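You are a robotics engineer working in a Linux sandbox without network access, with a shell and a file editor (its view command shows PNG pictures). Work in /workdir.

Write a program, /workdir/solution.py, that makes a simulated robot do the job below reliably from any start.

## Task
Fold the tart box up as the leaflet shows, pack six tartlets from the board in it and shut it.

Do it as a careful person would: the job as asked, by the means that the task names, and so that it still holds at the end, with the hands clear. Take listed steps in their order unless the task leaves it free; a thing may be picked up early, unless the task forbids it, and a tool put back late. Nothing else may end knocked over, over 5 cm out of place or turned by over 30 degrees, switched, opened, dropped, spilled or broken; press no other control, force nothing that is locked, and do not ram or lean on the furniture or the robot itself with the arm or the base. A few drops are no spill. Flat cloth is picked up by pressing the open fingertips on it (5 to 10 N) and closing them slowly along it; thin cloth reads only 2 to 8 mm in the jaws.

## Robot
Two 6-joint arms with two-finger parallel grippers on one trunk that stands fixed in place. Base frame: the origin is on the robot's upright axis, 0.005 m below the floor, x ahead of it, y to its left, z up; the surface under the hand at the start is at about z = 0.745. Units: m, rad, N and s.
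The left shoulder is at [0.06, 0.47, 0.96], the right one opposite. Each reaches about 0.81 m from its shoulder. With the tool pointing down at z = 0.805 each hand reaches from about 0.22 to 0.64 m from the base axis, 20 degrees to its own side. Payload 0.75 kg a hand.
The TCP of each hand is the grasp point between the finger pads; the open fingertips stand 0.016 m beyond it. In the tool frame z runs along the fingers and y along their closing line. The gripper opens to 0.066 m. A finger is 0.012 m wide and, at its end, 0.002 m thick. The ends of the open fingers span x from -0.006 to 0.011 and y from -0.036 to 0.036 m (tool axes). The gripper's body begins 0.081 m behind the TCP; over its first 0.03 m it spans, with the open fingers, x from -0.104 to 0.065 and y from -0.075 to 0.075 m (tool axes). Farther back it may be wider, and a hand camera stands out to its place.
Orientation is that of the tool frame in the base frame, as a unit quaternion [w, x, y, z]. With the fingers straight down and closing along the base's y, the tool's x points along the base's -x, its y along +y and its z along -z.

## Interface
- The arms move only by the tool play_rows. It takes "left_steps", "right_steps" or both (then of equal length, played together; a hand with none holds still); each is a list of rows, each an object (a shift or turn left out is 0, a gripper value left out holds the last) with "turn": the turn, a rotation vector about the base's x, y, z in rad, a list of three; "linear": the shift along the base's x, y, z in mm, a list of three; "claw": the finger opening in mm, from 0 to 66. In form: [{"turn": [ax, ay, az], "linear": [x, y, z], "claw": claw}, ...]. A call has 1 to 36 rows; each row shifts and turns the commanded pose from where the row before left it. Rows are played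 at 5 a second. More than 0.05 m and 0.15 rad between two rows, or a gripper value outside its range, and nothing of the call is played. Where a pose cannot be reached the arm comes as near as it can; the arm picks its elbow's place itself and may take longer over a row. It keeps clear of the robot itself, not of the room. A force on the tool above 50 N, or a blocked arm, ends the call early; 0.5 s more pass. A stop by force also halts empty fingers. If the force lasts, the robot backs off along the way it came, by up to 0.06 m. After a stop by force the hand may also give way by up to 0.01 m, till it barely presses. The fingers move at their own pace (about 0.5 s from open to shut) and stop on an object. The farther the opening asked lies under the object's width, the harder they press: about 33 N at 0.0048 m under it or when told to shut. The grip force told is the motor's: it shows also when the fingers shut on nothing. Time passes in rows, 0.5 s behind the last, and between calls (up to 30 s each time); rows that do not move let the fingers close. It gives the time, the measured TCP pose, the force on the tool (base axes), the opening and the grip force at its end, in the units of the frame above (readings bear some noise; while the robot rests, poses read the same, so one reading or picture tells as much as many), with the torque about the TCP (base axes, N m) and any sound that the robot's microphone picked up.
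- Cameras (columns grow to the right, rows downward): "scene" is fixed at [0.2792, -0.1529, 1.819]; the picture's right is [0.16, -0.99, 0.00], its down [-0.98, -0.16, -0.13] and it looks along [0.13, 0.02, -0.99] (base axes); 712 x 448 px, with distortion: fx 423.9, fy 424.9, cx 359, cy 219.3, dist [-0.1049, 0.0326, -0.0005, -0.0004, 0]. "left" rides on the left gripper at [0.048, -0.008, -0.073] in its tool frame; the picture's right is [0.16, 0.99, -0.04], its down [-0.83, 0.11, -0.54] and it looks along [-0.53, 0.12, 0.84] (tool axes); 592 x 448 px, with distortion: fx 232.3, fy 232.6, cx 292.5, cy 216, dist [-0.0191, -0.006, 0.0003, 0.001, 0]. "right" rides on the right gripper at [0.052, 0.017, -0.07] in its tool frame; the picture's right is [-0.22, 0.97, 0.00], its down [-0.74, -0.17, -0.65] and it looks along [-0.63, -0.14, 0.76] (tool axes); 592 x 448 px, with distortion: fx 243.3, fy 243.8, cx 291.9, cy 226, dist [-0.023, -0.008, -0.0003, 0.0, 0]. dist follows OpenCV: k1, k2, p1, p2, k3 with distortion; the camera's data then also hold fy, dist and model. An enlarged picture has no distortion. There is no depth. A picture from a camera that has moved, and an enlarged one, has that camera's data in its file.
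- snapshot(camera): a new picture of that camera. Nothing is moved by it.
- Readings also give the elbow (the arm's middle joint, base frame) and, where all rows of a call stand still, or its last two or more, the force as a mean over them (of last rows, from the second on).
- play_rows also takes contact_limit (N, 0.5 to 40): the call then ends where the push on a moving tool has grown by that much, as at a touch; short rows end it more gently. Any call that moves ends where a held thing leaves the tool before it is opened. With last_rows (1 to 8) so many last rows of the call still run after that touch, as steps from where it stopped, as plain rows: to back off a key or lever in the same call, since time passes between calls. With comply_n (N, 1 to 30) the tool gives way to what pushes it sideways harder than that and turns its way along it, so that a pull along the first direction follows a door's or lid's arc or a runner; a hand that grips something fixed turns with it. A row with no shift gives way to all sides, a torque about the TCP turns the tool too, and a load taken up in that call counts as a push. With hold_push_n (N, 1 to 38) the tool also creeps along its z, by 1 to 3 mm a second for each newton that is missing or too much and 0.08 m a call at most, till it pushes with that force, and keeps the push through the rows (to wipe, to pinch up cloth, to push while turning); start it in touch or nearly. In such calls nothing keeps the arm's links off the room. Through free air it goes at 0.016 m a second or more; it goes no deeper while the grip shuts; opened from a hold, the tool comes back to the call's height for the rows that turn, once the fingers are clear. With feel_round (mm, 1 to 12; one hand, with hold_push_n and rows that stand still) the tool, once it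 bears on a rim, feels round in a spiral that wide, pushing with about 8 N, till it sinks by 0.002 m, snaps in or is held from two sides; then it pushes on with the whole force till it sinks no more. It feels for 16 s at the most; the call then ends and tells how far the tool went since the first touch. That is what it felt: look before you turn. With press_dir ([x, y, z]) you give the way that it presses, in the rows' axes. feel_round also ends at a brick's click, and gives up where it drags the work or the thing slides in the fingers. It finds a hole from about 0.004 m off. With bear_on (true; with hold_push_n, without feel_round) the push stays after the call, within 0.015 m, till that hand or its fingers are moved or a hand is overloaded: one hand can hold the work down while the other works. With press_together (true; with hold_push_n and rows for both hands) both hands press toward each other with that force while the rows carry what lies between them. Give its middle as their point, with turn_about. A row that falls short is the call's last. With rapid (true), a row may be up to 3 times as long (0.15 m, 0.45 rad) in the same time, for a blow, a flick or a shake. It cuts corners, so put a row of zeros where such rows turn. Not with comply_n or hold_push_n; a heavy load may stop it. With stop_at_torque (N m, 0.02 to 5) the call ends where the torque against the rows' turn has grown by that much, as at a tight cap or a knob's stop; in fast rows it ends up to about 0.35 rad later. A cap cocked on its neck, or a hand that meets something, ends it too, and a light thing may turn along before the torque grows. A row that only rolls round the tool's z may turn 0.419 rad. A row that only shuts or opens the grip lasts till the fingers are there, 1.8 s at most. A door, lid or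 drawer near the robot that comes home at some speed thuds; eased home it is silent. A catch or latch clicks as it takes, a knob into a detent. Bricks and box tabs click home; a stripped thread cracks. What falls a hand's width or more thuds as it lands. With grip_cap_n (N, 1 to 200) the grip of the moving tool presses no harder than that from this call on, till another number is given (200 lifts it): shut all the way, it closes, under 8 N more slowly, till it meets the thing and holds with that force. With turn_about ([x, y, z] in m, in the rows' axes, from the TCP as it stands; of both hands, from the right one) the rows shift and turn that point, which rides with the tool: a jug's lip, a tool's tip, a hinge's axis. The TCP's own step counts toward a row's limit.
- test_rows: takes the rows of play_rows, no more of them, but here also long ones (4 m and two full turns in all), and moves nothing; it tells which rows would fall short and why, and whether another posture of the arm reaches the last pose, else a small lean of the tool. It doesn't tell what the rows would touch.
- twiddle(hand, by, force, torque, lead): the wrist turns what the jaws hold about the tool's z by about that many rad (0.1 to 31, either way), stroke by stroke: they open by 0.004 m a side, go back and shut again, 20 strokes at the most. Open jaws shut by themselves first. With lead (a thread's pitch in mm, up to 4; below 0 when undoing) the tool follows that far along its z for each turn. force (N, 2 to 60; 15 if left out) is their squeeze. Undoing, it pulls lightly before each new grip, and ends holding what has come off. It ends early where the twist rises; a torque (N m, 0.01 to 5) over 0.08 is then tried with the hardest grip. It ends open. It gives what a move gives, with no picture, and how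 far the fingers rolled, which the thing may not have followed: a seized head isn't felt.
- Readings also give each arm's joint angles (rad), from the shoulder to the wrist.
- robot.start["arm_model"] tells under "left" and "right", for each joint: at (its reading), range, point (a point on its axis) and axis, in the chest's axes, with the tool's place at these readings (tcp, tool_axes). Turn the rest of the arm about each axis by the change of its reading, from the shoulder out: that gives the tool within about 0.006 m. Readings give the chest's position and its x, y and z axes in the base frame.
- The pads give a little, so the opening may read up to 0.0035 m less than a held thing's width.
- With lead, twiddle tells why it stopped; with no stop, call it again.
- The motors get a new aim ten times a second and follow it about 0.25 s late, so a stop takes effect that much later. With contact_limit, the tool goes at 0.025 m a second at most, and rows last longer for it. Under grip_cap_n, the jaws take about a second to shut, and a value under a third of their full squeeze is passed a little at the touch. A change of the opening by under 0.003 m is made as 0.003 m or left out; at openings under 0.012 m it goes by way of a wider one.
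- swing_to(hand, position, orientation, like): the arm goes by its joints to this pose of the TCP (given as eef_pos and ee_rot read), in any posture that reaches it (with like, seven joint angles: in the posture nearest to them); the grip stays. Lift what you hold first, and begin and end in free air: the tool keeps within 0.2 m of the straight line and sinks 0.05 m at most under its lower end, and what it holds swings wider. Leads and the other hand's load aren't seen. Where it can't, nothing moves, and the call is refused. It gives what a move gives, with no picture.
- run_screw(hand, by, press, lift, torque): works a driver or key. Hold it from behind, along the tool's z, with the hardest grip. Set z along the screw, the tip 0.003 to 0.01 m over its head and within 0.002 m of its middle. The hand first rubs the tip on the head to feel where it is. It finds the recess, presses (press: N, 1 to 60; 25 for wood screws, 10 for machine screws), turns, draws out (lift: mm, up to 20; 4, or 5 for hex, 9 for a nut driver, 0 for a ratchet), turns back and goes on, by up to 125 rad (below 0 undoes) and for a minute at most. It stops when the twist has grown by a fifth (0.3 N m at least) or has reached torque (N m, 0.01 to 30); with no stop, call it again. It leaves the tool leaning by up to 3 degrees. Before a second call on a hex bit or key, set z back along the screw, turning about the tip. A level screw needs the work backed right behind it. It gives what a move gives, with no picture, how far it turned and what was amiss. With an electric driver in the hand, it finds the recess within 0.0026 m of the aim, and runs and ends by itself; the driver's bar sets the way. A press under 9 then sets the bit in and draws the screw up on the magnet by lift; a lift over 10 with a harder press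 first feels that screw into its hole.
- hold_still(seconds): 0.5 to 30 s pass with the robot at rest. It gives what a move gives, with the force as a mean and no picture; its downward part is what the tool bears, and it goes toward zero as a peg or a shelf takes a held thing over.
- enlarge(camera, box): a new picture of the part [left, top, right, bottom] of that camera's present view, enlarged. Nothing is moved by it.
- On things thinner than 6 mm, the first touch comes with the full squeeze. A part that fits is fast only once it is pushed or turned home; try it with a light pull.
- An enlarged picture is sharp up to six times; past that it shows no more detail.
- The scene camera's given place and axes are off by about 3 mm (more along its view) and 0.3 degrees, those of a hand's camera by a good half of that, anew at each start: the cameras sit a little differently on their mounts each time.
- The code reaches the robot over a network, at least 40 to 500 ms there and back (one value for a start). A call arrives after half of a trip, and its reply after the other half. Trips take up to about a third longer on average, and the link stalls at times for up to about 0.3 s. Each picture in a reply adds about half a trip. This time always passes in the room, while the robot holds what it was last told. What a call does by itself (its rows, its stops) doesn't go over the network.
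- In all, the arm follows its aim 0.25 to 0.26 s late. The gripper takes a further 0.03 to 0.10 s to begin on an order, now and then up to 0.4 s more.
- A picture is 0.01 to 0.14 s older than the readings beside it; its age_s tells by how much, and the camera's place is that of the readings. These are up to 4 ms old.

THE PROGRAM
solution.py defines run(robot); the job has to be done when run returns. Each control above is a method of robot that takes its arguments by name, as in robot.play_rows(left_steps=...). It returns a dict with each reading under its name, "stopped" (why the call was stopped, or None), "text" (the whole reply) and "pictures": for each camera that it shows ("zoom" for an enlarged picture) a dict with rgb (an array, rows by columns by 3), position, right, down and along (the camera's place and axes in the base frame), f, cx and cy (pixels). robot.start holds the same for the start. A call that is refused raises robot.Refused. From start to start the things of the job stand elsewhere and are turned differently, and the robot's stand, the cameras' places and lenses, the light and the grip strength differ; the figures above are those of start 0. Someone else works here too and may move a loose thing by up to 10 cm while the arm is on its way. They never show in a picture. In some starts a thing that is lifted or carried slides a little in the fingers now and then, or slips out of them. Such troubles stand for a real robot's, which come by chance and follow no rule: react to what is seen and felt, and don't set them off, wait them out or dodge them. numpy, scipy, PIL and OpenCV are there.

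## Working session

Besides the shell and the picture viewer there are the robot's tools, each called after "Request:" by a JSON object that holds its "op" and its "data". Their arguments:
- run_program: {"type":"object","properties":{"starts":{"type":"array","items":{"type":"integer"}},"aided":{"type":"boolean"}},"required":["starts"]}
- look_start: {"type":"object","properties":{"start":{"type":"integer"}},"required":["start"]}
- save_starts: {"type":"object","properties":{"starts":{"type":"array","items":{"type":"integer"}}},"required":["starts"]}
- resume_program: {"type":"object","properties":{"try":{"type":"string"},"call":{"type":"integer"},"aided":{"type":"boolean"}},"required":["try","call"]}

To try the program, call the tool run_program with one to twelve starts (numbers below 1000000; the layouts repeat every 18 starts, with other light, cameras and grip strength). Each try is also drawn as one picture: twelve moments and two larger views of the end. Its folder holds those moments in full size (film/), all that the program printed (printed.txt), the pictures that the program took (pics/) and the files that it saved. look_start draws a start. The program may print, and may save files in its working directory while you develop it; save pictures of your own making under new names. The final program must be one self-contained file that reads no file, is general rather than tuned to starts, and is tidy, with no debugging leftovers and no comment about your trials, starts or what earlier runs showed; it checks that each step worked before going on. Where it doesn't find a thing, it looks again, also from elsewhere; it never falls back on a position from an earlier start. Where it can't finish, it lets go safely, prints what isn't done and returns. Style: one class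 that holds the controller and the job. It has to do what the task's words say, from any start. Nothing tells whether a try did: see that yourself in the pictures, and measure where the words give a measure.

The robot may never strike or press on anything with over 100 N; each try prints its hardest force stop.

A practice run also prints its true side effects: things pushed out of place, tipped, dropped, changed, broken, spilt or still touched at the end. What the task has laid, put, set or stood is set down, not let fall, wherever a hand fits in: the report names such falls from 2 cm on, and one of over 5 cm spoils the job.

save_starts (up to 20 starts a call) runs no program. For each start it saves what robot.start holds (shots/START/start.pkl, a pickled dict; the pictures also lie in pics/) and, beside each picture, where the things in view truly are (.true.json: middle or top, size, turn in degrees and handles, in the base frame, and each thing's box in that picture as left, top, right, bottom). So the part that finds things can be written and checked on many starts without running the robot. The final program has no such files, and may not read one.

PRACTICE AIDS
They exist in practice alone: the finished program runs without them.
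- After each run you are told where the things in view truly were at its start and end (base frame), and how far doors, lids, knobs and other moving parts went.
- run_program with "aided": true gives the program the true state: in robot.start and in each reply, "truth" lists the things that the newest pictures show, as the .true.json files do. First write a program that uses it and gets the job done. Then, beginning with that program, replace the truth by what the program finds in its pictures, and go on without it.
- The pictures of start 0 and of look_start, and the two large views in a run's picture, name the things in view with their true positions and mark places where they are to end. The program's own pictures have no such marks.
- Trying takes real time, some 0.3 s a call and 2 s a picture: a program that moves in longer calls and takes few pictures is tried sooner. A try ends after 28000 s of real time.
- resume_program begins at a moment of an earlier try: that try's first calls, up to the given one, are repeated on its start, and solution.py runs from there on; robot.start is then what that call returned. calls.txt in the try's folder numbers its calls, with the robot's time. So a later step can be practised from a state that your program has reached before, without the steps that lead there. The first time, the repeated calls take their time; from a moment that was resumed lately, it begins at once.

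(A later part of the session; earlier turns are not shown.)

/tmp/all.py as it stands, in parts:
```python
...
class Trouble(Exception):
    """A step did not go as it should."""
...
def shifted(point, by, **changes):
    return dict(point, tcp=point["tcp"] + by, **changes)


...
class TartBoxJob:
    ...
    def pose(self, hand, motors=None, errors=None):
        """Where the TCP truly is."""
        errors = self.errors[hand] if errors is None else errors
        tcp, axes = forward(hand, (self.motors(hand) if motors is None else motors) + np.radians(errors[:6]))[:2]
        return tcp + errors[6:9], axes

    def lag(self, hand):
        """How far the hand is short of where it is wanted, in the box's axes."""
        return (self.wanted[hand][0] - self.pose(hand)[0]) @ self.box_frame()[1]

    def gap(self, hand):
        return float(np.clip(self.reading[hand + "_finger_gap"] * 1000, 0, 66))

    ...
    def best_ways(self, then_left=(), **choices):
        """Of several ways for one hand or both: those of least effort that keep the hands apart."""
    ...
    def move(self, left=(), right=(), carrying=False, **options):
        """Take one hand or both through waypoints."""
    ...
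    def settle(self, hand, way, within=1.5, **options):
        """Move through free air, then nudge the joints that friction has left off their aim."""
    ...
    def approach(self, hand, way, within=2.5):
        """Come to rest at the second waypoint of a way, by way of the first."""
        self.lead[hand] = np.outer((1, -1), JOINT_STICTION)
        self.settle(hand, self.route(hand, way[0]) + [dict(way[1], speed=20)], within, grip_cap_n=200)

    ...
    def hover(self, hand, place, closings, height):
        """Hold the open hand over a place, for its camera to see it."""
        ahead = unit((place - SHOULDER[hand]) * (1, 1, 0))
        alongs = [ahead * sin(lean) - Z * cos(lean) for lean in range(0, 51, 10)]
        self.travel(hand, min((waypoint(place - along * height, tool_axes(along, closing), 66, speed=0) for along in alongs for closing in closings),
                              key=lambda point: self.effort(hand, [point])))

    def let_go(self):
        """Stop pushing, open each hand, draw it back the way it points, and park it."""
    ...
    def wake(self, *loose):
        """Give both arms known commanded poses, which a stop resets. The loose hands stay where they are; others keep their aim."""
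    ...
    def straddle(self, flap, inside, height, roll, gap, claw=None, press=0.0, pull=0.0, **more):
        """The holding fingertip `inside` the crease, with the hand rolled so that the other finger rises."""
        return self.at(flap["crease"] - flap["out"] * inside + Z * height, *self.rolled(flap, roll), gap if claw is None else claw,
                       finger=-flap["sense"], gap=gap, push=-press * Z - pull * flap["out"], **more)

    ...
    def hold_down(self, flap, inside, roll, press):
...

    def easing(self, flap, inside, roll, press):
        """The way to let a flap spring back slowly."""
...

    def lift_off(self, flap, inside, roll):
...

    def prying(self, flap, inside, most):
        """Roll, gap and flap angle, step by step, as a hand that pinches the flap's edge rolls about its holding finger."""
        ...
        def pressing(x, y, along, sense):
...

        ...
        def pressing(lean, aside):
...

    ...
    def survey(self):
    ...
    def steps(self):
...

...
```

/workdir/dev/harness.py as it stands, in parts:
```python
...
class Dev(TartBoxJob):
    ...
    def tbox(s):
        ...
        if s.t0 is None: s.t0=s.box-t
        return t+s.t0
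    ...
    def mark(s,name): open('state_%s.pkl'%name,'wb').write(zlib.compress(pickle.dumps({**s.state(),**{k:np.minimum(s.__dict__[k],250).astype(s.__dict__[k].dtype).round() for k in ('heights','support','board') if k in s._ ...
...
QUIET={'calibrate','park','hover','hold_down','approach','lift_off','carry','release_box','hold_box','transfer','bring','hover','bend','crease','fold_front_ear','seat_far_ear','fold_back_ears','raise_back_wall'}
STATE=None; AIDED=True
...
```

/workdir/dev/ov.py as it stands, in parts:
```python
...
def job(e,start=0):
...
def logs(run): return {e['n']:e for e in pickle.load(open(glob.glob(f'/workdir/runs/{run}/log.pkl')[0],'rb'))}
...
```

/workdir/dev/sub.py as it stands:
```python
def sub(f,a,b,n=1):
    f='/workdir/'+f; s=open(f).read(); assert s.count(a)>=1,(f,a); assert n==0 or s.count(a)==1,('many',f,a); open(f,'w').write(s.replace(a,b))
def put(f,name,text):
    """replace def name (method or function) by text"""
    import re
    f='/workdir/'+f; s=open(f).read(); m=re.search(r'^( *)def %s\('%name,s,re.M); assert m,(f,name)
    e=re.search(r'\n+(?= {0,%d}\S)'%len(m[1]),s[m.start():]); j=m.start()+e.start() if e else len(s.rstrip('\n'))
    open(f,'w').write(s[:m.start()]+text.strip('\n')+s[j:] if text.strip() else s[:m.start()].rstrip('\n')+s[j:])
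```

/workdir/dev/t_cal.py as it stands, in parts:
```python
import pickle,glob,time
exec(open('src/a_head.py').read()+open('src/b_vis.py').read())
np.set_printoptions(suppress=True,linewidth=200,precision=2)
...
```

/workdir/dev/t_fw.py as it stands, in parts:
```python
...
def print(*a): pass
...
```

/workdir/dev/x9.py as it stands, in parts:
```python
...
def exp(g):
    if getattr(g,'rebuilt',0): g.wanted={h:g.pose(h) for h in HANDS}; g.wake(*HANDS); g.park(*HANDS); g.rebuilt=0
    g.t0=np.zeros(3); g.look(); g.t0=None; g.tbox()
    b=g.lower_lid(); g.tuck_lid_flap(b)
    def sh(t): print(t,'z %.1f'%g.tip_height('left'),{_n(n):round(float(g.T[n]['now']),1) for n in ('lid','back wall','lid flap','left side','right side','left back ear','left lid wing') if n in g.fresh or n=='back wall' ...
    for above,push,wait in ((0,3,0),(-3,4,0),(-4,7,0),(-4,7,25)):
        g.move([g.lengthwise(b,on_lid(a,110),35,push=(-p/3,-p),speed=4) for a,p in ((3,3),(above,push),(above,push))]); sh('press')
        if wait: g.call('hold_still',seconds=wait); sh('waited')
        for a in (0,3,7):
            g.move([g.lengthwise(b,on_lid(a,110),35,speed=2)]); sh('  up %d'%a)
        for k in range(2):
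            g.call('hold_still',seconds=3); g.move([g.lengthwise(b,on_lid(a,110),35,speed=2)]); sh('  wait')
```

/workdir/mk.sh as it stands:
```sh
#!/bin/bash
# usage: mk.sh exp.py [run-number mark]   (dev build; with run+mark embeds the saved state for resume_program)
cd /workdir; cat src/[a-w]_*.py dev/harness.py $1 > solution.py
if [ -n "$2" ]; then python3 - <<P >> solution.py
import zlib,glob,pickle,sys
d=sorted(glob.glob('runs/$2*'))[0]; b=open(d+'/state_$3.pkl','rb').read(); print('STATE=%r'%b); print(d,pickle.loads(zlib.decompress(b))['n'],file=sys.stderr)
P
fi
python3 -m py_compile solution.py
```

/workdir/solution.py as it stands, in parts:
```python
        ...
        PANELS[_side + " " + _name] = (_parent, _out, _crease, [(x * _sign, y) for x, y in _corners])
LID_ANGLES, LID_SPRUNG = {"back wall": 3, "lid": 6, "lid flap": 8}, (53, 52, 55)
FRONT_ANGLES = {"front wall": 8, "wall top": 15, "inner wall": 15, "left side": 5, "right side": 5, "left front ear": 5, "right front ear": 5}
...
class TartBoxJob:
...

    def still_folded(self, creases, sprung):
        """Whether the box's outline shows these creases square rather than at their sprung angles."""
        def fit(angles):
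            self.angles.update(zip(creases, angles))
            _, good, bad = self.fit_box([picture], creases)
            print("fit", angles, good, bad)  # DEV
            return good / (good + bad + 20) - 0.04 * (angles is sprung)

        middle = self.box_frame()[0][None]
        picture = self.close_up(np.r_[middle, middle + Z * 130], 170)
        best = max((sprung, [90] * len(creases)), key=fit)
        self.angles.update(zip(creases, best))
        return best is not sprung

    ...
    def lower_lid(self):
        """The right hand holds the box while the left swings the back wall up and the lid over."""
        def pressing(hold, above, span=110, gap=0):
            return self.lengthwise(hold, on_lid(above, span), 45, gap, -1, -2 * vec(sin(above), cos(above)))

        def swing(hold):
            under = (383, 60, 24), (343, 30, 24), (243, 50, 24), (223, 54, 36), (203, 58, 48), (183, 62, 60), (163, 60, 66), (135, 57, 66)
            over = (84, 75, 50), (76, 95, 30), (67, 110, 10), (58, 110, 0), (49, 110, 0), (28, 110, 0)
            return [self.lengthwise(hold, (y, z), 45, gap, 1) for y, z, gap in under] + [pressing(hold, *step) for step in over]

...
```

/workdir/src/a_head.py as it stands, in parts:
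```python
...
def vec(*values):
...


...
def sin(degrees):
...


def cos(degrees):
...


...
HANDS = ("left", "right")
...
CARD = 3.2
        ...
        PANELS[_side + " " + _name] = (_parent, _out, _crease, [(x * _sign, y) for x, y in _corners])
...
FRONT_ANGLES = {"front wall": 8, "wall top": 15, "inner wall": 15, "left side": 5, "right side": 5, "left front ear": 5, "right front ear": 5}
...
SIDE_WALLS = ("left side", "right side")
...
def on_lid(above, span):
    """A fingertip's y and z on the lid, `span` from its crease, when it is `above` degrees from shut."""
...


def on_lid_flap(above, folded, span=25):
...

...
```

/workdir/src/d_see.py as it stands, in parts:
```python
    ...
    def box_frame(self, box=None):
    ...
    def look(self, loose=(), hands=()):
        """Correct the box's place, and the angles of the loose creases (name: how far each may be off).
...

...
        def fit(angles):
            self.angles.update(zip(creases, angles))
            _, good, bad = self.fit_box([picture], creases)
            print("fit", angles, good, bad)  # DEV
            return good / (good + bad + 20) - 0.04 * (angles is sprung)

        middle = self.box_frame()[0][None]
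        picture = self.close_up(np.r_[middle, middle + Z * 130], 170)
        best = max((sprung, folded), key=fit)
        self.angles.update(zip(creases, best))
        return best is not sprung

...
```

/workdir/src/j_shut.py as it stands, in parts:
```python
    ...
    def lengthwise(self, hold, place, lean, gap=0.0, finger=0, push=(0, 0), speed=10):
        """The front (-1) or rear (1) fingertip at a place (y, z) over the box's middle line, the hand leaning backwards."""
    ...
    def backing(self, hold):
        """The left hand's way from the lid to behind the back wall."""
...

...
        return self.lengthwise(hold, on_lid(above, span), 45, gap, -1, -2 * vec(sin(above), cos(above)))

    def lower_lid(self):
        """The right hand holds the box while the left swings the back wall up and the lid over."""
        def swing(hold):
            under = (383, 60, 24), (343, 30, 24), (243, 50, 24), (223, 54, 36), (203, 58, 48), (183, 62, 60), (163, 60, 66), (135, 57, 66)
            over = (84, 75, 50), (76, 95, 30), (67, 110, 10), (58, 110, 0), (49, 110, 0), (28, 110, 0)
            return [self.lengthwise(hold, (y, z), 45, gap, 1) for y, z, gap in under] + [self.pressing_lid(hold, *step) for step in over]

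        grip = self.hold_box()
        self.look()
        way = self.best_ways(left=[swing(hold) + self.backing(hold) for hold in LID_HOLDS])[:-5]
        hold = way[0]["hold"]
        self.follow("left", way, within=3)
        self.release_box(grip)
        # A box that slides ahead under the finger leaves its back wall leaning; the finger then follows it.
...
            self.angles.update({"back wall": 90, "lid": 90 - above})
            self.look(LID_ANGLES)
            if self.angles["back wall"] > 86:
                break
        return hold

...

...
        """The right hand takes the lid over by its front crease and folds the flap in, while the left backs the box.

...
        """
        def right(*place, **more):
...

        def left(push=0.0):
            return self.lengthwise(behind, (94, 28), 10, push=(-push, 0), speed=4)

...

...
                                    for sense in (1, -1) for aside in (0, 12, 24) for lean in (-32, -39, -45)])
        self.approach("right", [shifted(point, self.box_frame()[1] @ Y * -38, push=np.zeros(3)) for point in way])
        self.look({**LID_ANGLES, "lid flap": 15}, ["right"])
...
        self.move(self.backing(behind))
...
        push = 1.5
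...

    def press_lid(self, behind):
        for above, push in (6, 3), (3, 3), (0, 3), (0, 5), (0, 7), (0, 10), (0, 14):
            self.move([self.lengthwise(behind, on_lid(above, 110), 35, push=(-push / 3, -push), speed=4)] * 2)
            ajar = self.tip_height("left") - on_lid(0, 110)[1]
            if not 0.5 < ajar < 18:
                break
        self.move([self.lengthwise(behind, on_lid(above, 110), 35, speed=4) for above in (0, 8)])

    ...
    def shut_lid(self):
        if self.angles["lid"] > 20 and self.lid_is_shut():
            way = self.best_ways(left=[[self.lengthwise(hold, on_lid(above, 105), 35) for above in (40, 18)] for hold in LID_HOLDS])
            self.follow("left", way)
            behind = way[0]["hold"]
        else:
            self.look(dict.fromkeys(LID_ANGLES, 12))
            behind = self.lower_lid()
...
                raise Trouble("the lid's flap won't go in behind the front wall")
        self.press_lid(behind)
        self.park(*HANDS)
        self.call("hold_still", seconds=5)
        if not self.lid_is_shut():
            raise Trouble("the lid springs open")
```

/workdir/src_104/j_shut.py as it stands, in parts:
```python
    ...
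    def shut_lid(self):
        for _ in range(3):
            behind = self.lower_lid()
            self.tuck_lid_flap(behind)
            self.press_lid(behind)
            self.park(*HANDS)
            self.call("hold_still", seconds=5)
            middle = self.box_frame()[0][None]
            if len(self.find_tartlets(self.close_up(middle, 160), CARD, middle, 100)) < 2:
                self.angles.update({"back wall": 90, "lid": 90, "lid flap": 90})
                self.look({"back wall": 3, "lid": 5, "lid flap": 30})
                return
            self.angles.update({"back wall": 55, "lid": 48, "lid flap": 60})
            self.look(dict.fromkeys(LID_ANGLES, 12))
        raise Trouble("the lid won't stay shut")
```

View /tmp/m.png

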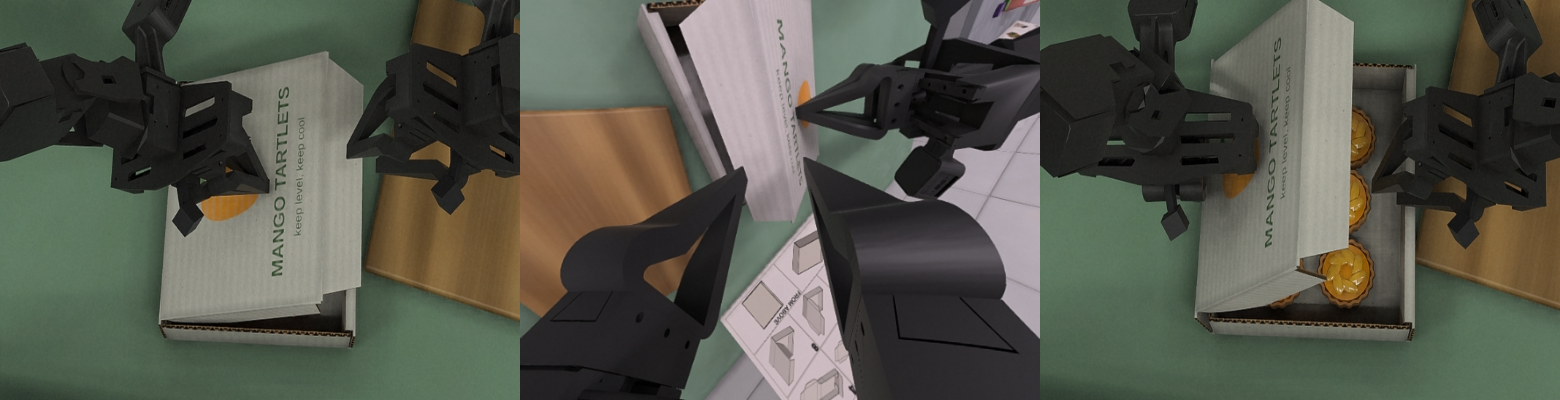

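```bash
cd /workdir; cat > /tmp/e.py <<'E'
f='src/j_shut.py'
s=open(f).read()
a=s.index("        # A box that slides ahead"); b=s.index("    def press_lid")
s=s[:a]+'''        # A box that slides ahead under the finger leaves its back wall leaning; the finger then follows it.
        for above in (25, 21, 18):
            self.move([self.pressing_lid(hold, above + 10), self.pressing_lid(hold, above)])
            self.angles.update({"back wall": 90, "lid": 90 - above})
            self.look(LID_ANGLES)
            if self.angles["back wall"] > 86:
                break
        return hold

    def cornering(self, hold, lean, place, push=0.0, depth=29):
        """One fingertip on the lid's flap, `depth` below the other one, which keeps the lid down."""
        return self.lengthwise(hold, place, lean, depth / sin(24 - lean) - 2, -1, (push, -2), speed=4)

    def tuck_lid_flap(self, behind, span, fold):
        """The right hand takes the lid over by its front crease and folds the flap in, while the left backs the box.

        The left hand ends on the lid again. Returns whether the flap went in.
        """
        def right(*place, **more):
            return self.cornering(way[0]["hold"], way[0]["lean"], *place, **more)

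        def left(push=0.0):
            return self.lengthwise(behind, (94, 28), 10, push=(-push, 0), speed=4)

        def hand_back(above):
            self.move(self.backing(behind)[2:0:-1] + [self.lengthwise(behind, on_lid(above + by, 105), 35) for by in (15, 0)])

        self.move([self.pressing_lid(behind, 25)])
        self.angles.update({"back wall": 90, "lid": 65})
        way = self.best_ways(right=[[self.cornering((sense, aside), lean, on_lid_flap(above, 62), depth=35) for above in (50, 40, 25, 12)]
                                    for sense in (1, -1) for aside in (0, 12, 24) for lean in (-32, -39, -45)])
        self.approach("right", [shifted(point, self.box_frame()[1] @ Y * -38, push=np.zeros(3)) for point in way])
        self.look({**LID_ANGLES, "lid flap": 15}, ["right"])
        flap = np.clip(self.angles["lid flap"], 55, 72)
        self.settle("right", [right(on_lid_flap(36, flap), depth=32)], 2.5)
        self.move(right=[right(on_lid_flap(above, angle, span), depth=32) for above, angle in ((30, flap), (25, flap), (24, flap + 16))])
        self.move(self.backing(behind))
        # Only the flap's spring keeps the lid shut, so it is folded no farther than it takes to clear the wall.
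        push = 1.5
        for above, angle in [(24, 86), (24, 96)] + [(above, fold) for above in (24, 24, 20, 16, 13, 10.5)]:
            self.move([left(push / 2)], [right(on_lid_flap(above, angle, span), push)])
            _, short, low = self.lag("right") - self.lag("left") * Y
            print("tuck", round(push, 1), self.lag("right") - self.lag("left"))  # DEV
            push = max(push + 0.35 * short, 0)
            if push > 8 or low < -7:
                self.move([left()], [right(on_lid_flap(24, 86, span), depth=35)])
                hand_back(22)
                self.move(right=[right((y, 112), depth=50) for y in (-90, -125)])
                return False
        self.move([left()], [right((y, 53), push) for y, push in ((-77, 2), (-78, 0))])
        if not self.still_folded(LID_ANGLES, LID_ESCAPED, (90, 80, 98)):
            raise Trouble("the lid has slipped from under the finger")
        self.look({**LID_ANGLES, "lid flap": 25})
        hand_back(7)
        self.move(right=[right((-86, 64)), dict(right((-125, 105)), speed=15)])
        return True

'''+s[b:]
s=s.replace('''        def pressing(hold, above, span=110, gap=0):
            return self.lengthwise(hold, on_lid(above, span), 45, gap, -1, -2 * vec(sin(above), cos(above)))

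''','').replace("[pressing(hold, *step)","[self.pressing_lid(hold, *step)").replace('''    def lower_lid(self):''','''    def pressing_lid(self, hold, above, span=110, gap=0):
        return self.lengthwise(hold, on_lid(above, span), 45, gap, -1, -2 * vec(sin(above), cos(above)))

    def lower_lid(self):''').replace('''            self.tuck_lid_flap(behind)
''','''            if not any(self.tuck_lid_flap(behind, span, fold) for span, fold in ((25, 106), (21, 110), (27, 114))):
                raise Trouble("the lid's flap won't go in behind the front wall")
''')
open(f,'w').write(s)
exec(open('dev/sub.py').read())
sub('src/d_see.py','''def still_folded(self, creases, sprung):
        """Whether the box's outline shows these creases square rather than at their sprung angles."""''','''def still_folded(self, creases, sprung, folded=(90,) * 7):
        """Whether the box's outline shows these creases folded rather than at their sprung angles."""''')
sub('src/d_see.py',"max((sprung, [90] * len(creases)), key=fit)","max((sprung, folded), key=fit)")
sub('src/a_head.py','''LID_ANGLES, LID_SPRUNG = {"back wall": 3, "lid": 6, "lid flap": 8}, (53, 52, 55)''','''LID_ANGLES, LID_SPRUNG, LID_ESCAPED = {"back wall": 3, "lid": 6, "lid flap": 8}, (53, 52, 55), (82, 48, 65)''')
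E
python3 /tmp/e.py; cat > /tmp/t.py <<'E'
exec(open('/workdir/dev/ov.py').read())
import io,contextlib
for d in sorted(glob.glob('/workdir/runs/13[689]*')+glob.glob('/workdir/runs/14[234]*')):
    L=logs(d.split('/')[-1])
    for n,e in L.items():
        if e['look'] and e['look'][1] and dict(e['look'][1][0]).get('lid flap')==25:
            j,p=job(e); j.close_up=lambda *a:p; o=io.StringIO()
            with contextlib.redirect_stdout(o): r=j.still_folded(LID_ANGLES,LID_ESCAPED,(90,80,98))
            print(d[-12:],r,j.T['lid']['now'],re.findall(r'\) (\d+ \d+)',o.getvalue()),end=' | ')
E
python3 /tmp/t.py; sed -i 's/g.tuck_lid_flap(b)/assert g.tuck_lid_flap(b,25,106)/; s/^QUIET.*/QUIET|={"let_go","lower_lid","exp"}/' dev/x9.py; ./mk.sh dev/x9.py 140_start301 packed
```

```text
136_start208 True 77.8 ['180 110', '237 37'] | 136_start212 True 78.6 ['133 129', '178 48'] | 136_start213 True 78.8 ['181 90', '208 42'] | 136_start215 True 79.6 ['203 53', '188 51'] | 136_start216 True 77.9 ['120 27', '134 29'] | 136_start218 True 78.1 ['124 110', '136 73'] | 136_start219 True 79.2 ['210 98', '188 61'] | 136_start221 True 78.9 ['137 108', '177 56'] | 138_start213 True 77.6 ['178 92', '232 22'] | 138_start214 True 79.3 ['47 129', '145 28'] | 138_start217 True 79.3 ['161 44', '198 39'] | 138_start220 True 79.2 ['173 108', '204 69'] | 138_start222 True 78.5 ['194 77', '179 42'] | 138_start223 True 77.3 ['173 64', '203 85'] | 138_start223 True 83.2 ['167 90', '186 56'] | 138_start224 True 79.6 ['121 76', '159 58'] | 138_start225 True 77.2 ['182 63', '190 53'] | 138_start227 True 77.7 ['185 60', '183 59'] | 139_start202 True 80.5 ['173 48', '221 19'] | 139_start207 True 80.4 ['292 24', '276 19'] | 139_start226 True 79.6 ['129 85', '154 35'] | 139_start227 True 77.6 ['181 57', '188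 45'] | 139_start228 True 79.5 ['115 69', '123 21'] | 139_start229 True 78.9 ['159 84', '166 45'] | 139_start230 True 78.7 ['130 102', '149 43'] | 139_start231 True 78.9 ['159 66', '181 42'] | 139_start232 True 79.6 ['153 122', '206 39'] | 139_start233 True 79.7 ['147 71', '191 49'] | 139_start234 True 79.8 ['150 84', '140 43'] | 139_start235 True 80.3 ['163 79', '222 26'] | 142_start301 True 78.5 ['122 123', '180 46'] | 143_start301 True 79.3 ['171 67', '193 54'] | 144_start301 False 44.0 ['194 63', '107 93'] | runs/140_start301 599
```

Request:
{"op": "resume_program", "data": {"try": "140_start301", "call": 599, "aided": true}}

```text
start 301: the program ran to its end; ended at 1659 s after 69 calls; force stops 0; side effects: none; picture: runs/145_start301/film.png
truly, at the start (base frame, m): tart box middle [0.41, 0.185, 0.734], turned 2.0 degrees; tartlet middle [0.46, -0.077, 0.755], turned -155.0 degrees; tart box inside top [0.41, 0.186, 0.736], turned 2.0 degrees; tartlet middle [0.536, -0.173, 0.755], turned 121.0 degrees; tartlet middle [0.547, -0.06, 0.755], turned 45.0 degrees; tartlet middle [0.446, -0.147, 0.755], turned -62.0 degrees; tartlet middle [0.377, -0.162, 0.755], turned -76.0 degrees; tartlet middle [0.396, -0.04, 0.755], turned -115.0 degrees; tart box left front ear middle [0.294, 0.068, 0.734], turned to -0.0 degrees (shut 90.0, open 0.0); tart box left side middle [0.29, 0.18, 0.734], turned to 0.0 degrees (shut 90.0, open 0.0); tart box front wall middle [0.414, 0.075, 0.734], turned to -0.0 degrees (shut 90.0, open 0.0); tart box wall top middle [0.415, 0.048, 0.734], turned to -0.0 degrees (shut 90.0, open 0.0); tart box inner wall middle [0.416, 0.021, 0.734], turned to 0.0 degrees (shut 90.0, open 0.0); board middle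 [0.462, -0.109, 0.739], turned -98.0 degrees; tart box left back ear middle [0.286, 0.29, 0.734], turned to 0.0 degrees (shut 90.0, open 0.0); tart box back wall middle [0.406, 0.295, 0.734], turned to -0.0 degrees (shut 90.0, open 0.0)
truly, at the end (base frame, m): tart box middle [0.379, 0.087, 0.734], turned 5.0 degrees; tart box lid middle [0.378, 0.094, 0.782], turned to 91.8 degrees (shut 90.0, open 0.0); tart box wall top middle [0.386, 0.004, 0.782], turned to 84.5 degrees (shut 90.0, open 0.0); tart box lid flap middle [0.385, 0.012, 0.764], turned to 87.7 degrees (shut 90.0, open 0.0); tart box inner wall middle [0.386, 0.008, 0.759], turned to 94.6 degrees (shut 90.0, open 0.0); tart box front wall middle [0.386, 0.0, 0.758], turned to 89.4 degrees (shut 90.0, open 0.0); tart box left lid wing middle [0.288, 0.083, 0.764], turned to 94.7 degrees (shut 90.0, open 0.0); tart box right lid wing middle [0.469, 0.099, 0.764], turned to 94.3 degrees (shut 90.0, open 0.0); tart box left side middle [0.282, 0.079, 0.758], turned to 89.6 degrees (shut 90.0, open 0.0); tart box left front ear middle [0.319, -0.002, 0.758], turned to 89.6 degrees (shut 90.0, open 0.0); tart box right side middle [0.475, 0.095, 0.758], turned to 90.3 degrees (shut 90.0, open 0.0); tart box back wall middle [0.371, 0.174, 0.758], turned to 87.4 degrees (shut 90.0, open 0.0); tart box left back ear middle [0.301, 0.163, 0.758], turned to 90.9 degrees (shut 90.0, open 0.0); board middle [0.462, -0.109, 0.739], turned -98.0 degrees; box leaflet middle [0.771, 0.151, 0.865], turned -71.0 degrees
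truly, parts that move: tart box left front ear turns from 90 (shut) to 0 (open) degrees: -0 at the start, -0 to 89.6 on the way, 89.6 at the end; tart box left side turns from 90 (shut) to 0 (open) degrees: 0 at the start, 0 to 89.6 on the way, 89.6 at the end; tart box front wall turns from 90 (shut) to 0 (open) degrees: -0 at the start, -0 to 89.4 on the way, 89.4 at the end; tart box wall top turns from 90 (shut) to 0 (open) degrees: -0 at the start, -0 to 84.5 on the way, 84.5 at the end; tart box inner wall turns from 90 (shut) to 0 (open) degrees: 0 at the start, 0 to 94.6 on the way, 94.6 at the end; tart box left back ear turns from 90 (shut) to 0 (open) degrees: 0 at the start, 0 to 92 on the way, 90.9 at the end; tart box back wall turns from 90 (shut) to 0 (open) degrees: -0 at the start, -0 to 90.6 on the way, 87.4 at the end; tart box lid flap turns from 90 (shut) to 0 (open) degrees: 61 at the start, 61 to 103.7 on the way, 87.7 at the end
```

```bash
cd /workdir; cat $(ls -d runs/* | tail -1)/out.txt | sed 's/tuck_lid_flap: //; s/L([^)]*) F([^)]*) g0.0.[0-9]* R/R/' | cut -c1-150
```

```text
604 look (0 -0 0)  217/120 box=(6 5 0) lf=61 llw=95 l=-1 bw=26
607 look (-1 -0 -0)  185/114 box=0 ls=89 wt=84 iw=95 fw=89 lbe=92 rs=90 rbe=89
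613 look (-0 -0 0) bw~90 l~64 lf~64 214/45 lf=66 l=64 bw=90 rlw=95 lfe=90
614 L(0.1 -13.7 97.8)(0.1 -12.3 96.4) F(-1 3 2) g0.0/21 
618 look (1 -0 -0) bw~90 l~66 lf~67 368/105 
619 R(-0.1 -69.6 132.3)(-0.1 -45.5 156.2) F(-6 -6 1) g32.0/0 
620 R(0.5 -68.6 133.8)(0.6 -44.4 157.8) F(-1 -1 0) g32.0/0 
621 R(-0.4 -78.2 94.5)(-0.5 -54.1 118.5) F(-6 -6 2) g32.0/0 lf=80
622 L(-1.3 94.1 27.7) F(-3 4 1) g0.0/21 lf=81 rbe=90
623 R(-0.4 -76.0 94.7)(-0.4 -54.0 116.6) F(-5 -6 4) g29.1/1 lf=83 l=65
tuck 1.5 [-0.7 -0.2 -0.1]
624 R(1.0 -72.5 92.3)(0.8 -50.5 114.3) F(-5 -7 3) g29.1/1 lf=92
tuck 1.4 [-1.8  0.3  0.2]
625 R(2.2 -69.2 90.8)(2.1 -47.2 112.7) F(-6 -7 3) g29.1/0 lf=100
tuck 1.5 [-3.1  1.1  0.3]
626 R(2.1 -68.5 90.7)(2.0 -46.7 112.6) F(-4 -6 2) g28.9/0 lf=102
tuck 1.9 [-3.   0.   0.4]
627 R(-0.2 -72.0 78.0)(-0.1 -49.9 100.0) F(1 -1 4) g29.2/2 lf=104 l=69
tuck 1.9 [-0.4 -0.2  2.5]
628 R(0.3 -73.9 67.4)(0.3 -51.8 89.3) F(1 -1 3) g29.1/1 l=74
tuck 1.8 [-0.8 -0.1  2.1]
629 R(0.2 -75.9 57.9)(0.3 -53.7 79.7) F(2 -2 4) g29.1/1 lf=101 l=77
tuck 1.8 [-0.7  1.   3.3]
630 R(0.6 -76.2 49.3)(0.7 -54.1 71.1) F(-1 -3 4) g29.1/0 l=81
tuck 2.2 [-1.1  1.   4.8]
631 R(-1.0 -78.1 49.0)(-0.9 -56.0 70.9) F(6 6 -1) g29.2/1 box=(-1 -2 -1) lf=99
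fit (82, 48, 65) 266 49
fit (90, 80, 98) 249 45
633 look (-0 -2 -1) bw~90 l~83 lf~98 175/33 box=0 lf=98
634 hand_back: L(-0.3 -18.7 65.7) F(-4 4 4) g0.0/21 
635 R(-1.4 -126.4 99.9)(-1.4 -104.4 121.5) F(6 5 -3) g28.9/0 lf=96 rlw=94
press z 49.2 {'l': 90.4, 'bw': 90.3, 'lf': 89.9, 'rs': 90.4, 'llw': 95.0} [-3.  5.  4.]
  up 0 z 50.8 {'l': 90.2, 'bw': 90.3, 'lf': 90.0, 'rs': 90.4, 'llw': 95.0} [-4.  5.  2.]
  up 3 z 57.4 {'l': 89.2, 'bw': 87.8, 'lf': 89.6, 'rs': 90.4, 'llw': 95.0} [-0. -0. -3.]
  up 7 z 66.9 {'l': 85.1, 'bw': 86.5, 'lf': 90.9, 'rs': 90.4, 'llw': 95.0} [ 5. -5. -4.]
  wait z 67.0 {'l': 85.0, 'bw': 86.5, 'lf': 90.9, 'rs': 90.4, 'llw': 95.0} [ 5. -5. -4.]
  wait z 67.0 {'l': 85.0, 'bw': 86.5, 'lf': 90.9, 'rs': 90.4, 'llw': 94.9} [ 5. -4. -3.]
press z 46.0 {'l': 94.4, 'bw': 87.7, 'lf': 85.4, 'rs': 90.4, 'llw': 94.7} [-4.  5.  6.]
  up 0 z 51.1 {'l': 94.6, 'bw': 87.7, 'lf': 85.1, 'rs': 90.4, 'llw': 94.7} [-1.  0. -4.]
  up 3 z 59.4 {'l': 94.6, 'bw': 87.7, 'lf': 85.1, 'rs': 90.4, 'llw': 94.7} [ 1. -2. -4.]
  up 7 z 67.3 {'l': 94.6, 'bw': 87.7, 'lf': 85.1, 'rs': 90.4, 'llw': 94.7} [ 4. -4. -5.]
  wait z 67.4 {'l': 94.6, 'bw': 87.7, 'lf': 85.1, 'rs': 90.4, 'llw': 94.7} [ 4. -5. -4.]
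  wait z 67.4 {'l': 94.6, 'bw': 87.7, 'lf': 85.1, 'rs': 90.4, 'llw': 94.7} [ 4. -4. -4.]
press z 45.8 {'l': 91.8, 'bw': 90.2, 'lf': 88.6, 'llw': 94.7} [-5.  6. 11.]
  up 0 z 51.7 {'l': 92.1, 'bw': 87.7, 'lf': 87.5, 'llw': 94.7} [-1. -1. -4.]
  up 3 z 58.7 {'l': 92.1, 'bw': 87.7, 'lf': 87.5, 'llw': 94.7} [ 0. -2. -4.]
  up 7 z 65.3 {'l': 92.1, 'bw': 87.7, 'lf': 87.5, 'rs': 90.4, 'llw': 94.7} [ 4. -6. -4.]
  wait z 65.2 {'l': 92.1, 'bw': 87.7, 'lf': 87.5, 'rs': 90.4, 'llw': 94.7} [ 4. -3. -3.]
  wait z 65.2 {'l': 92.1, 'bw': 87.7, 'lf': 87.5, 'rs': 90.4, 'llw': 94.7} [ 3. -4. -4.]
press z 45.8 {'l': 91.8, 'bw': 90.3, 'lf': 88.6, 'llw': 94.7} [-5.  6. 13.]
waited z 45.9 {'l': 91.8, 'bw': 90.2, 'lf': 88.6, 'llw': 94.7} [-5.  4. 11.]
  up 0 z 52.6 {'l': 91.8, 'bw': 87.7, 'lf': 87.7, 'rs': 90.3, 'llw': 94.7} [ 0. -0. -4.]
  up 3 z 60.0 {'l': 91.8, 'bw': 87.7, 'lf': 87.7, 'rs': 90.3, 'llw': 94.7} [ 2. -2. -4.]
  up 7 z 63.7 {'l': 91.8, 'bw': 87.7, 'lf': 87.7, 'ls': 89.6, 'llw': 94.7} [ 1. -2. -4.]
  wait z 63.7 {'l': 91.8, 'bw': 87.7, 'lf': 87.7, 'ls': 89.6, 'llw': 94.7} [ 2. -2. -4.]
  wait z 63.7 {'l': 91.8, 'bw': 87.7, 'lf': 87.7, 'ls': 89.6, 'llw': 94.7} [ 2. -2. -4.]
== mark end 668 t=1659
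```

```bash
cd /workdir; cat > /tmp/e.py <<'E'
exec(open('dev/sub.py').read())
sub('src/j_shut.py','''    def press_lid(self, behind):
        for above, push in (6, 3), (3, 3), (0, 3), (0, 5), (0, 7), (0, 10), (0, 14):''','''    def press_lid(self, behind):
        """Press the lid all the way home, unless it is blocked high up; if it is only level, it comes up again."""
        for above, push in (6, 3), (3, 3), (0, 3), (-3, 4), (-4, 7), (-4, 11):''')
sub('src/j_shut.py',"if not 0.5 < ajar < 18:","if ajar > 18 or (push > 5 and ajar < -2):")
sub('src/j_shut.py',"speed=4) for above in (0, 8)])","speed=3) for above in (0, 8)])")
sub('src/j_shut.py',"LID_ESCAPED, (90, 80, 98))","LID_ESCAPED, (90, 80, 98), trust=0.1)")
sub('src/d_see.py',"folded=(90,) * 7):","folded=(90,) * 7, trust=0.04):")
sub('src/d_see.py',"- 0.04 * (angles is sprung)","- trust * (angles is sprung)")
E
python3 /tmp/e.py; cat > dev/x7.py <<'E'
AIDED=False
QUIET|={'trial','lift_edge','exp','pry'}
def show(g,name,flap,t=''):
    c,B=g.box_frame(g.tbox()); p,R=g.pose('left'); gap=g.gap('left'); o=flap['out']
    A,Bt=[(p+R@vec(3,k*(gap/2+1),16)-c)@B for k in (-flap['sense'],flap['sense'])]; F=g.reading['left_contact_force']@B
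    print(' %s A %.1f %.1f B %.1f %.1f pull %.0f P %.0f g %.1f/%.0f ang %.1f slid %.0f'%(t,A@o,A[2],Bt@o,Bt[2],F@o,F[2],gap,g.reading['left_grip_force'],g.T[name]['now'],(g.tbox()-g.box)[:2]@(B@o)[:2]))
def trial(g,name,squeeze,pull,parts,P=38):
    flap=g.flap(name); below=g.straddle(flap,16,0,0,66); g.hover('left',below['tcp'],[below['axes'][:,1]],150); g.look({name:15},['left']); g.angles[name]=g.T[name]['now']
    print('trial',name,squeeze,pull,'skew',flap['skew'])
    inside=63.5-flap['length']; steps=g.prying(flap,inside,29)
    pinch=lambda step,press=P,pull=pull: g.straddle(flap,inside,CARD,*step[:2],48,press,pull)
    g.hold_down(flap,inside,steps[0][0],14)
    g.move([pinch(steps[0],14,1)]*8,grip_cap_n=6); show(g,name,flap)
    v=1.0
    for k,part in enumerate([[1],[1],[1],[1,1,1]]+parts):
        g.vigour['left']=v
        g.move([pinch(steps[min(i,len(steps)-1)]) for i in part],grip_cap_n=squeeze if k>2 else 6)
        if k>1: show(g,name,flap)
        v=min(v+(42-np.linalg.norm(g.reading['left_contact_force']))/50,2.2)
        if g.reading['left_grip_force']<2: break
    g.vigour['left']=1; r=steps[min(part[-1],len(steps)-1)][0]
    g.move(g.easing(flap,inside,r,26)); g.lift_off(flap,inside,r); print('rest',g.T[name]['now'])
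def exp(g):
    if not STATE: g.wake(*HANDS); g.survey(); g.mark('cal')
    one=[[2,3],[4],[5],[6],[7],[8],[9],[10],[11,12]]
    name=min(SIDE_WALLS,key=lambda n:g.flap(n)['effort'])
    for sq,pull in ((17,8),(12,4)):
        try: trial(g,name,sq,pull,one)
        except Trouble as e: print(str(e)[:90]); g.let_go()
E
./mk.sh dev/x7.py
```

```text
(no output)
```

Request:
{"op": "run_program", "data": {"starts": [308,303,309,235], "aided": true}}

```text
start 308: the program ran to its end; ended at 136 s after 55 calls; force stops 0; side effects: none; picture: runs/146_start308/film.png
truly, at the start (base frame, m): tart box middle [0.428, 0.078, 0.745], turned -5.0 degrees; tartlet middle [0.35, -0.295, 0.766], turned 111.0 degrees; tart box inside top [0.428, 0.08, 0.747], turned -5.0 degrees; tartlet middle [0.441, -0.308, 0.766], turned 89.0 degrees; tartlet middle [0.535, -0.261, 0.766], turned 9.0 degrees; tartlet middle [0.457, -0.24, 0.766], turned 149.0 degrees; tartlet middle [0.39, -0.235, 0.766], turned -42.0 degrees; tartlet middle [0.519, -0.362, 0.766], turned 107.0 degrees; tart box left front ear middle [0.298, -0.022, 0.745], turned to -0.0 degrees (shut 90.0, open 0.0); tart box left side middle [0.308, 0.089, 0.745], turned to 0.0 degrees (shut 90.0, open 0.0); tart box front wall middle [0.417, -0.032, 0.745], turned to -0.0 degrees (shut 90.0, open 0.0); tart box wall top middle [0.415, -0.058, 0.745], turned to -0.0 degrees (shut 90.0, open 0.0); tart box inner wall middle [0.412, -0.085, 0.745], turned to 0.0 degrees (shut 90.0, open 0.0); tart box left back ear middle [0.318, 0.199, 0.745], turned to 0.0 degrees (shut 90.0, open 0.0); board middle [0.453, -0.285, 0.75], turned -111.0 degrees; tart box right front ear middle [0.537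, -0.045, 0.745], turned to -0.0 degrees (shut 90.0, open 0.0)
truly, at the end (base frame, m): tart box middle [0.431, 0.075, 0.745], turned -6.0 degrees; tartlet middle [0.35, -0.295, 0.766], turned 111.0 degrees; tart box inside top [0.431, 0.077, 0.747], turned -6.0 degrees; tartlet middle [0.441, -0.308, 0.766], turned 89.0 degrees; tartlet middle [0.535, -0.261, 0.766], turned 9.0 degrees; tartlet middle [0.457, -0.24, 0.766], turned 149.0 degrees; tartlet middle [0.39, -0.235, 0.766], turned -42.0 degrees; tartlet middle [0.519, -0.362, 0.766], turned 107.0 degrees; tart box left side middle [0.312, 0.087, 0.745], turned to 0.0 degrees (shut 90.0, open 0.0); tart box left back ear middle [0.322, 0.196, 0.745], turned to 0.0 degrees (shut 90.0, open 0.0); tart box left front ear middle [0.301, -0.025, 0.745], turned to 0.0 degrees (shut 90.0, open 0.0); tart box back wall middle [0.442, 0.185, 0.745], turned to -0.0 degrees (shut 90.0, open 0.0); tart box front wall middle [0.421, -0.034, 0.745], turned to 0.0 degrees (shut 90.0, open 0.0); tart box wall top middle [0.418, -0.061, 0.745], turned to -0.0 degrees (shut 90.0, open 0.0); tart box inner wall middle [0.415, -0.088, 0.745], turned to -0.0 degrees (shut 90.0, open 0.0); tart box left lid wing middle [0.343, 0.303, 0.745], turned to 0.0 degrees (shut 90.0, open 0.0)
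truly, parts that move: tart box left front ear turns from 90 (shut) to 0 (open) degrees: -0 at the start, -0 to -0 on the way, 0 at the end; tart box left side turns from 90 (shut) to 0 (open) degrees: 0 at the start, 0 to 10 on the way, 0 at the end; tart box front wall turns from 90 (shut) to 0 (open) degrees: -0 at the start, -0 to -0 on the way, 0 at the end; tart box wall top turns from 90 (shut) to 0 (open) degrees: -0 at the start, -0 to -0 on the way, -0 at the end; tart box inner wall turns from 90 (shut) to 0 (open) degrees: 0 at the start, 0 to 0 on the way, -0 at the end; tart box left back ear turns from 90 (shut) to 0 (open) degrees: 0 at the start, 0 to 0 on the way, 0 at the end; tart box right front ear turns from 90 (shut) to 0 (open) degrees: -0 at the start, -0 to -0 on the way, -0 at the end; tart box lid flap turns from 90 (shut) to 0 (open) degrees: 0 at the start, 0 to 0 on the way, 0 at the end

start 303: the program ran to its end; ended at 120 s after 71 calls; force stops 0; side effects: none; picture: runs/146_start303/film.png
truly, at the start (base frame, m): tart box middle [0.407, 0.137, 0.733], turned -8.0 degrees; tartlet middle [0.531, -0.232, 0.755], turned -52.0 degrees; tart box inside top [0.408, 0.139, 0.735], turned -8.0 degrees; tartlet middle [0.598, -0.152, 0.755], turned 95.0 degrees; tartlet middle [0.498, -0.154, 0.755], turned -68.0 degrees; tartlet middle [0.621, -0.256, 0.755], turned 143.0 degrees; tartlet middle [0.533, -0.092, 0.755], turned 136.0 degrees; tartlet middle [0.664, -0.208, 0.755], turned -11.0 degrees; tart box front wall middle [0.392, 0.028, 0.733], turned to -0.0 degrees (shut 90.0, open 0.0); tart box wall top middle [0.389, 0.001, 0.733], turned to -0.0 degrees (shut 90.0, open 0.0); tart box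 left side middle [0.288, 0.154, 0.733], turned to 0.0 degrees (shut 90.0, open 0.0); tart box right side middle [0.526, 0.121, 0.733], turned to 0.0 degrees (shut 90.0, open 0.0); tart box inner wall middle [0.385, -0.025, 0.733], turned to 0.0 degrees (shut 90.0, open 0.0); tart box left front ear middle [0.273, 0.042, 0.733], turned to -0.0 degrees (shut 90.0, open 0.0); tart box back wall middle [0.422, 0.247, 0.733], turned to -0.0 degrees (shut 90.0, open 0.0); tart box right front ear middle [0.511, 0.01, 0.733], turned to -0.0 degrees (shut 90.0, open 0.0)
truly, at the end (base frame, m): tart box middle [0.412, 0.136, 0.733], turned -8.0 degrees; tartlet middle [0.531, -0.232, 0.755], turned -52.0 degrees; tart box inside top [0.412, 0.137, 0.735], turned -8.0 degrees; tartlet middle [0.598, -0.152, 0.755], turned 95.0 degrees; tartlet middle [0.498, -0.154, 0.755], turned -68.0 degrees; tartlet middle [0.621, -0.256, 0.755], turned 143.0 degrees; tartlet middle [0.533, -0.092, 0.755], turned 136.0 degrees; tartlet middle [0.664, -0.208, 0.755], turned -11.0 degrees; tart box left side middle [0.293, 0.153, 0.733], turned to 0.1 degrees (shut 90.0, open 0.0); tart box left front ear middle [0.277, 0.042, 0.733], turned to 0.0 degrees (shut 90.0, open 0.0); tart box left back ear middle [0.309, 0.261, 0.733], turned to 0.1 degrees (shut 90.0, open 0.0); tart box front wall middle [0.396, 0.027, 0.733], turned to 0.1 degrees (shut 90.0, open 0.0); tart box back wall middle [0.428, 0.245, 0.733], turned to -0.0 degrees (shut 90.0, open 0.0); tart box wall top middle [0.392, 0.0, 0.733], turned to -0.0 degrees (shut 90.0, open 0.0); tart box inner wall middle [0.389, -0.026, 0.733], turned to -0.0 degrees (shut 90.0, open 0.0); tart box left lid wing middle [0.334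, 0.368, 0.733], turned to 0.0 degrees (shut 90.0, open 0.0)
truly, parts that move: tart box front wall turns from 90 (shut) to 0 (open) degrees: -0 at the start, -0 to 0.1 on the way, 0.1 at the end; tart box wall top turns from 90 (shut) to 0 (open) degrees: -0 at the start, -0 to -0 on the way, -0 at the end; tart box left side turns from 90 (shut) to 0 (open) degrees: 0 at the start, 0 to 13.2 on the way, 0.1 at the end; tart box right side turns from 90 (shut) to 0 (open) degrees: 0 at the start, 0 to 0 on the way, 0 at the end; tart box inner wall turns from 90 (shut) to 0 (open) degrees: 0 at the start, 0 to 0 on the way, -0 at the end; tart box left front ear turns from 90 (shut) to 0 (open) degrees: -0 at the start, -0 to -0 on the way, 0 at the end; tart box back wall turns from 90 (shut) to 0 (open) degrees: -0 at the start, -0 to -0 on the way, -0 at the end; tart box right front ear turns from 90 (shut) to 0 (open) degrees: -0 at the start, -0 to -0 on the way, -0 at the end

start 309: the program ran to its end; ended at 126 s after 71 calls; force stops 0; side effects: none; picture: runs/146_start309/film.png
truly, at the start (base frame, m): tart box middle [0.477, 0.079, 0.749], turned -29.0 degrees; tartlet middle [0.32, -0.295, 0.77], turned -119.0 degrees; tart box inside top [0.477, 0.08, 0.751], turned -29.0 degrees; tartlet middle [0.516, -0.2, 0.77], turned 80.0 degrees; tartlet middle [0.324, -0.182, 0.77], turned -155.0 degrees; tartlet middle [0.397, -0.282, 0.77], turned 29.0 degrees; tartlet middle [0.413, -0.222, 0.77], turned -170.0 degrees; tartlet middle [0.501, -0.28, 0.77], turned 15.0 degrees; board middle [0.411, -0.25, 0.754], turned 87.0 degrees; tart box left front ear middle [0.317, 0.04, 0.749], turned to -0.0 degrees (shut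 90.0, open 0.0); tart box left side middle [0.372, 0.138, 0.749], turned to 0.0 degrees (shut 90.0, open 0.0); tart box front wall middle [0.422, -0.017, 0.749], turned to -0.0 degrees (shut 90.0, open 0.0); tart box wall top middle [0.409, -0.041, 0.749], turned to -0.0 degrees (shut 90.0, open 0.0); tart box inner wall middle [0.396, -0.064, 0.749], turned to 0.0 degrees (shut 90.0, open 0.0); tart box left back ear middle [0.426, 0.233, 0.749], turned to 0.0 degrees (shut 90.0, open 0.0); tart box right front ear middle [0.526, -0.078, 0.749], turned to -0.0 degrees (shut 90.0, open 0.0)
truly, at the end (base frame, m): tart box middle [0.481, 0.075, 0.749], turned -31.0 degrees; tartlet middle [0.32, -0.295, 0.77], turned -119.0 degrees; tart box inside top [0.482, 0.076, 0.751], turned -31.0 degrees; tartlet middle [0.516, -0.2, 0.77], turned 80.0 degrees; tartlet middle [0.324, -0.182, 0.77], turned -155.0 degrees; tartlet middle [0.397, -0.282, 0.77], turned 29.0 degrees; tartlet middle [0.413, -0.222, 0.77], turned -170.0 degrees; tartlet middle [0.501, -0.28, 0.77], turned 15.0 degrees; tart box left side middle [0.378, 0.136, 0.754], turned to 12.1 degrees (shut 90.0, open 0.0); tart box left back ear middle [0.434, 0.23, 0.754], turned to 0.3 degrees (shut 90.0, open 0.0); tart box left front ear middle [0.321, 0.039, 0.754], turned to 0.1 degrees (shut 90.0, open 0.0); tart box back wall middle [0.537, 0.169, 0.749], turned to 0.0 degrees (shut 90.0, open 0.0); tart box front wall middle [0.425, -0.02, 0.749], turned to 0.0 degrees (shut 90.0, open 0.0); tart box wall top middle [0.411, -0.043, 0.749], turned to -0.0 degrees (shut 90.0, open 0.0); tart box inner wall middle [0.398, -0.066, 0.749], turned to -0.0 degrees (shut 90.0, open 0.0); tart box left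 lid wing middle [0.498, 0.319, 0.749], turned to 0.0 degrees (shut 90.0, open 0.0)
truly, parts that move: tart box left front ear turns from 90 (shut) to 0 (open) degrees: -0 at the start, -0 to 0.1 on the way, 0.1 at the end; tart box left side turns from 90 (shut) to 0 (open) degrees: 0 at the start, 0 to 34.3 on the way, 12.1 at the end; tart box front wall turns from 90 (shut) to 0 (open) degrees: -0 at the start, -0 to -0 on the way, 0 at the end; tart box wall top turns from 90 (shut) to 0 (open) degrees: -0 at the start, -0 to -0 on the way, -0 at the end; tart box inner wall turns from 90 (shut) to 0 (open) degrees: 0 at the start, 0 to 0 on the way, -0 at the end; tart box left back ear turns from 90 (shut) to 0 (open) degrees: 0 at the start, 0 to 0.3 on the way, 0.3 at the end; tart box right front ear turns from 90 (shut) to 0 (open) degrees: -0 at the start, -0 to -0 on the way, -0 at the end; tart box left lid wing turns from 90 (shut) to 0 (open) degrees: 0 at the start, 0 to 0 on the way, 0 at the end

start 235: the program ran to its end; ended at 166 s after 82 calls; force stops 0; side effects: none; picture: runs/146_start235/film.png
truly, at the start (base frame, m): tart box middle [0.391, 0.235, 0.742], turned 10.0 degrees; tartlet middle [0.488, -0.198, 0.763], turned -54.0 degrees; tart box inside top [0.391, 0.237, 0.743], turned 10.0 degrees; tartlet middle [0.394, -0.262, 0.763], turned 91.0 degrees; tartlet middle [0.463, -0.292, 0.763], turned -55.0 degrees; tartlet middle [0.383, -0.202, 0.763], turned 24.0 degrees; tartlet middle [0.312, -0.253, 0.763], turned -78.0 degrees; tartlet middle [0.317, -0.185, 0.763], turned 72.0 degrees; tart box left front ear middle [0.292, 0.104, 0.742], turned to -0.0 degrees (shut 90.0, open 0.0);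 tart box inner wall middle [0.419, 0.074, 0.742], turned to 0.0 degrees (shut 90.0, open 0.0); tart box wall top middle [0.415, 0.1, 0.742], turned to -0.0 degrees (shut 90.0, open 0.0); tart box front wall middle [0.41, 0.126, 0.742], turned to -0.0 degrees (shut 90.0, open 0.0); tart box left side middle [0.273, 0.215, 0.742], turned to 0.0 degrees (shut 90.0, open 0.0); board middle [0.388, -0.228, 0.746], turned 83.0 degrees; tart box right front ear middle [0.529, 0.145, 0.742], turned to -0.0 degrees (shut 90.0, open 0.0); tart box right side middle [0.51, 0.256, 0.742], turned to 0.0 degrees (shut 90.0, open 0.0)
truly, at the end (base frame, m): tart box middle [0.395, 0.235, 0.742], turned 10.0 degrees; tartlet middle [0.488, -0.198, 0.763], turned -54.0 degrees; tart box inside top [0.395, 0.237, 0.743], turned 10.0 degrees; tartlet middle [0.394, -0.262, 0.763], turned 91.0 degrees; tartlet middle [0.463, -0.292, 0.763], turned -55.0 degrees; tartlet middle [0.383, -0.202, 0.763], turned 24.0 degrees; tartlet middle [0.312, -0.253, 0.763], turned -78.0 degrees; tartlet middle [0.317, -0.185, 0.763], turned 72.0 degrees; tart box left side middle [0.277, 0.215, 0.748], turned to 15.1 degrees (shut 90.0, open 0.0); tart box left front ear middle [0.296, 0.105, 0.748], turned to 0.0 degrees (shut 90.0, open 0.0); tart box left back ear middle [0.259, 0.324, 0.748], turned to 0.0 degrees (shut 90.0, open 0.0); tart box front wall middle [0.413, 0.126, 0.742], turned to 0.1 degrees (shut 90.0, open 0.0); tart box back wall middle [0.377, 0.344, 0.742], turned to 0.0 degrees (shut 90.0, open 0.0); tart box wall top middle [0.418, 0.1, 0.742], turned to -0.0 degrees (shut 90.0, open 0.0); tart box inner wall middle [0.422, 0.074, 0.742], turned to -0.0 degrees (shut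 90.0, open 0.0); tart box left lid wing middle [0.25, 0.432, 0.742], turned to 0.0 degrees (shut 90.0, open 0.0)
truly, parts that move: tart box left front ear turns from 90 (shut) to 0 (open) degrees: -0 at the start, -0 to -0 on the way, 0 at the end; tart box inner wall turns from 90 (shut) to 0 (open) degrees: 0 at the start, 0 to 0 on the way, -0 at the end; tart box wall top turns from 90 (shut) to 0 (open) degrees: -0 at the start, -0 to -0 on the way, -0 at the end; tart box front wall turns from 90 (shut) to 0 (open) degrees: -0 at the start, -0 to 0.1 on the way, 0.1 at the end; tart box left side turns from 90 (shut) to 0 (open) degrees: 0 at the start, 0 to 39.7 on the way, 15.1 at the end; tart box right front ear turns from 90 (shut) to 0 (open) degrees: -0 at the start, -0 to -0 on the way, -0 at the end; tart box right side turns from 90 (shut) to 0 (open) degrees: 0 at the start, 0 to 0 on the way, 0 at the end; tart box lid flap turns from 90 (shut) to 0 (open) degrees: 0 at the start, 0 to 0 on the way, 0 at the end
```

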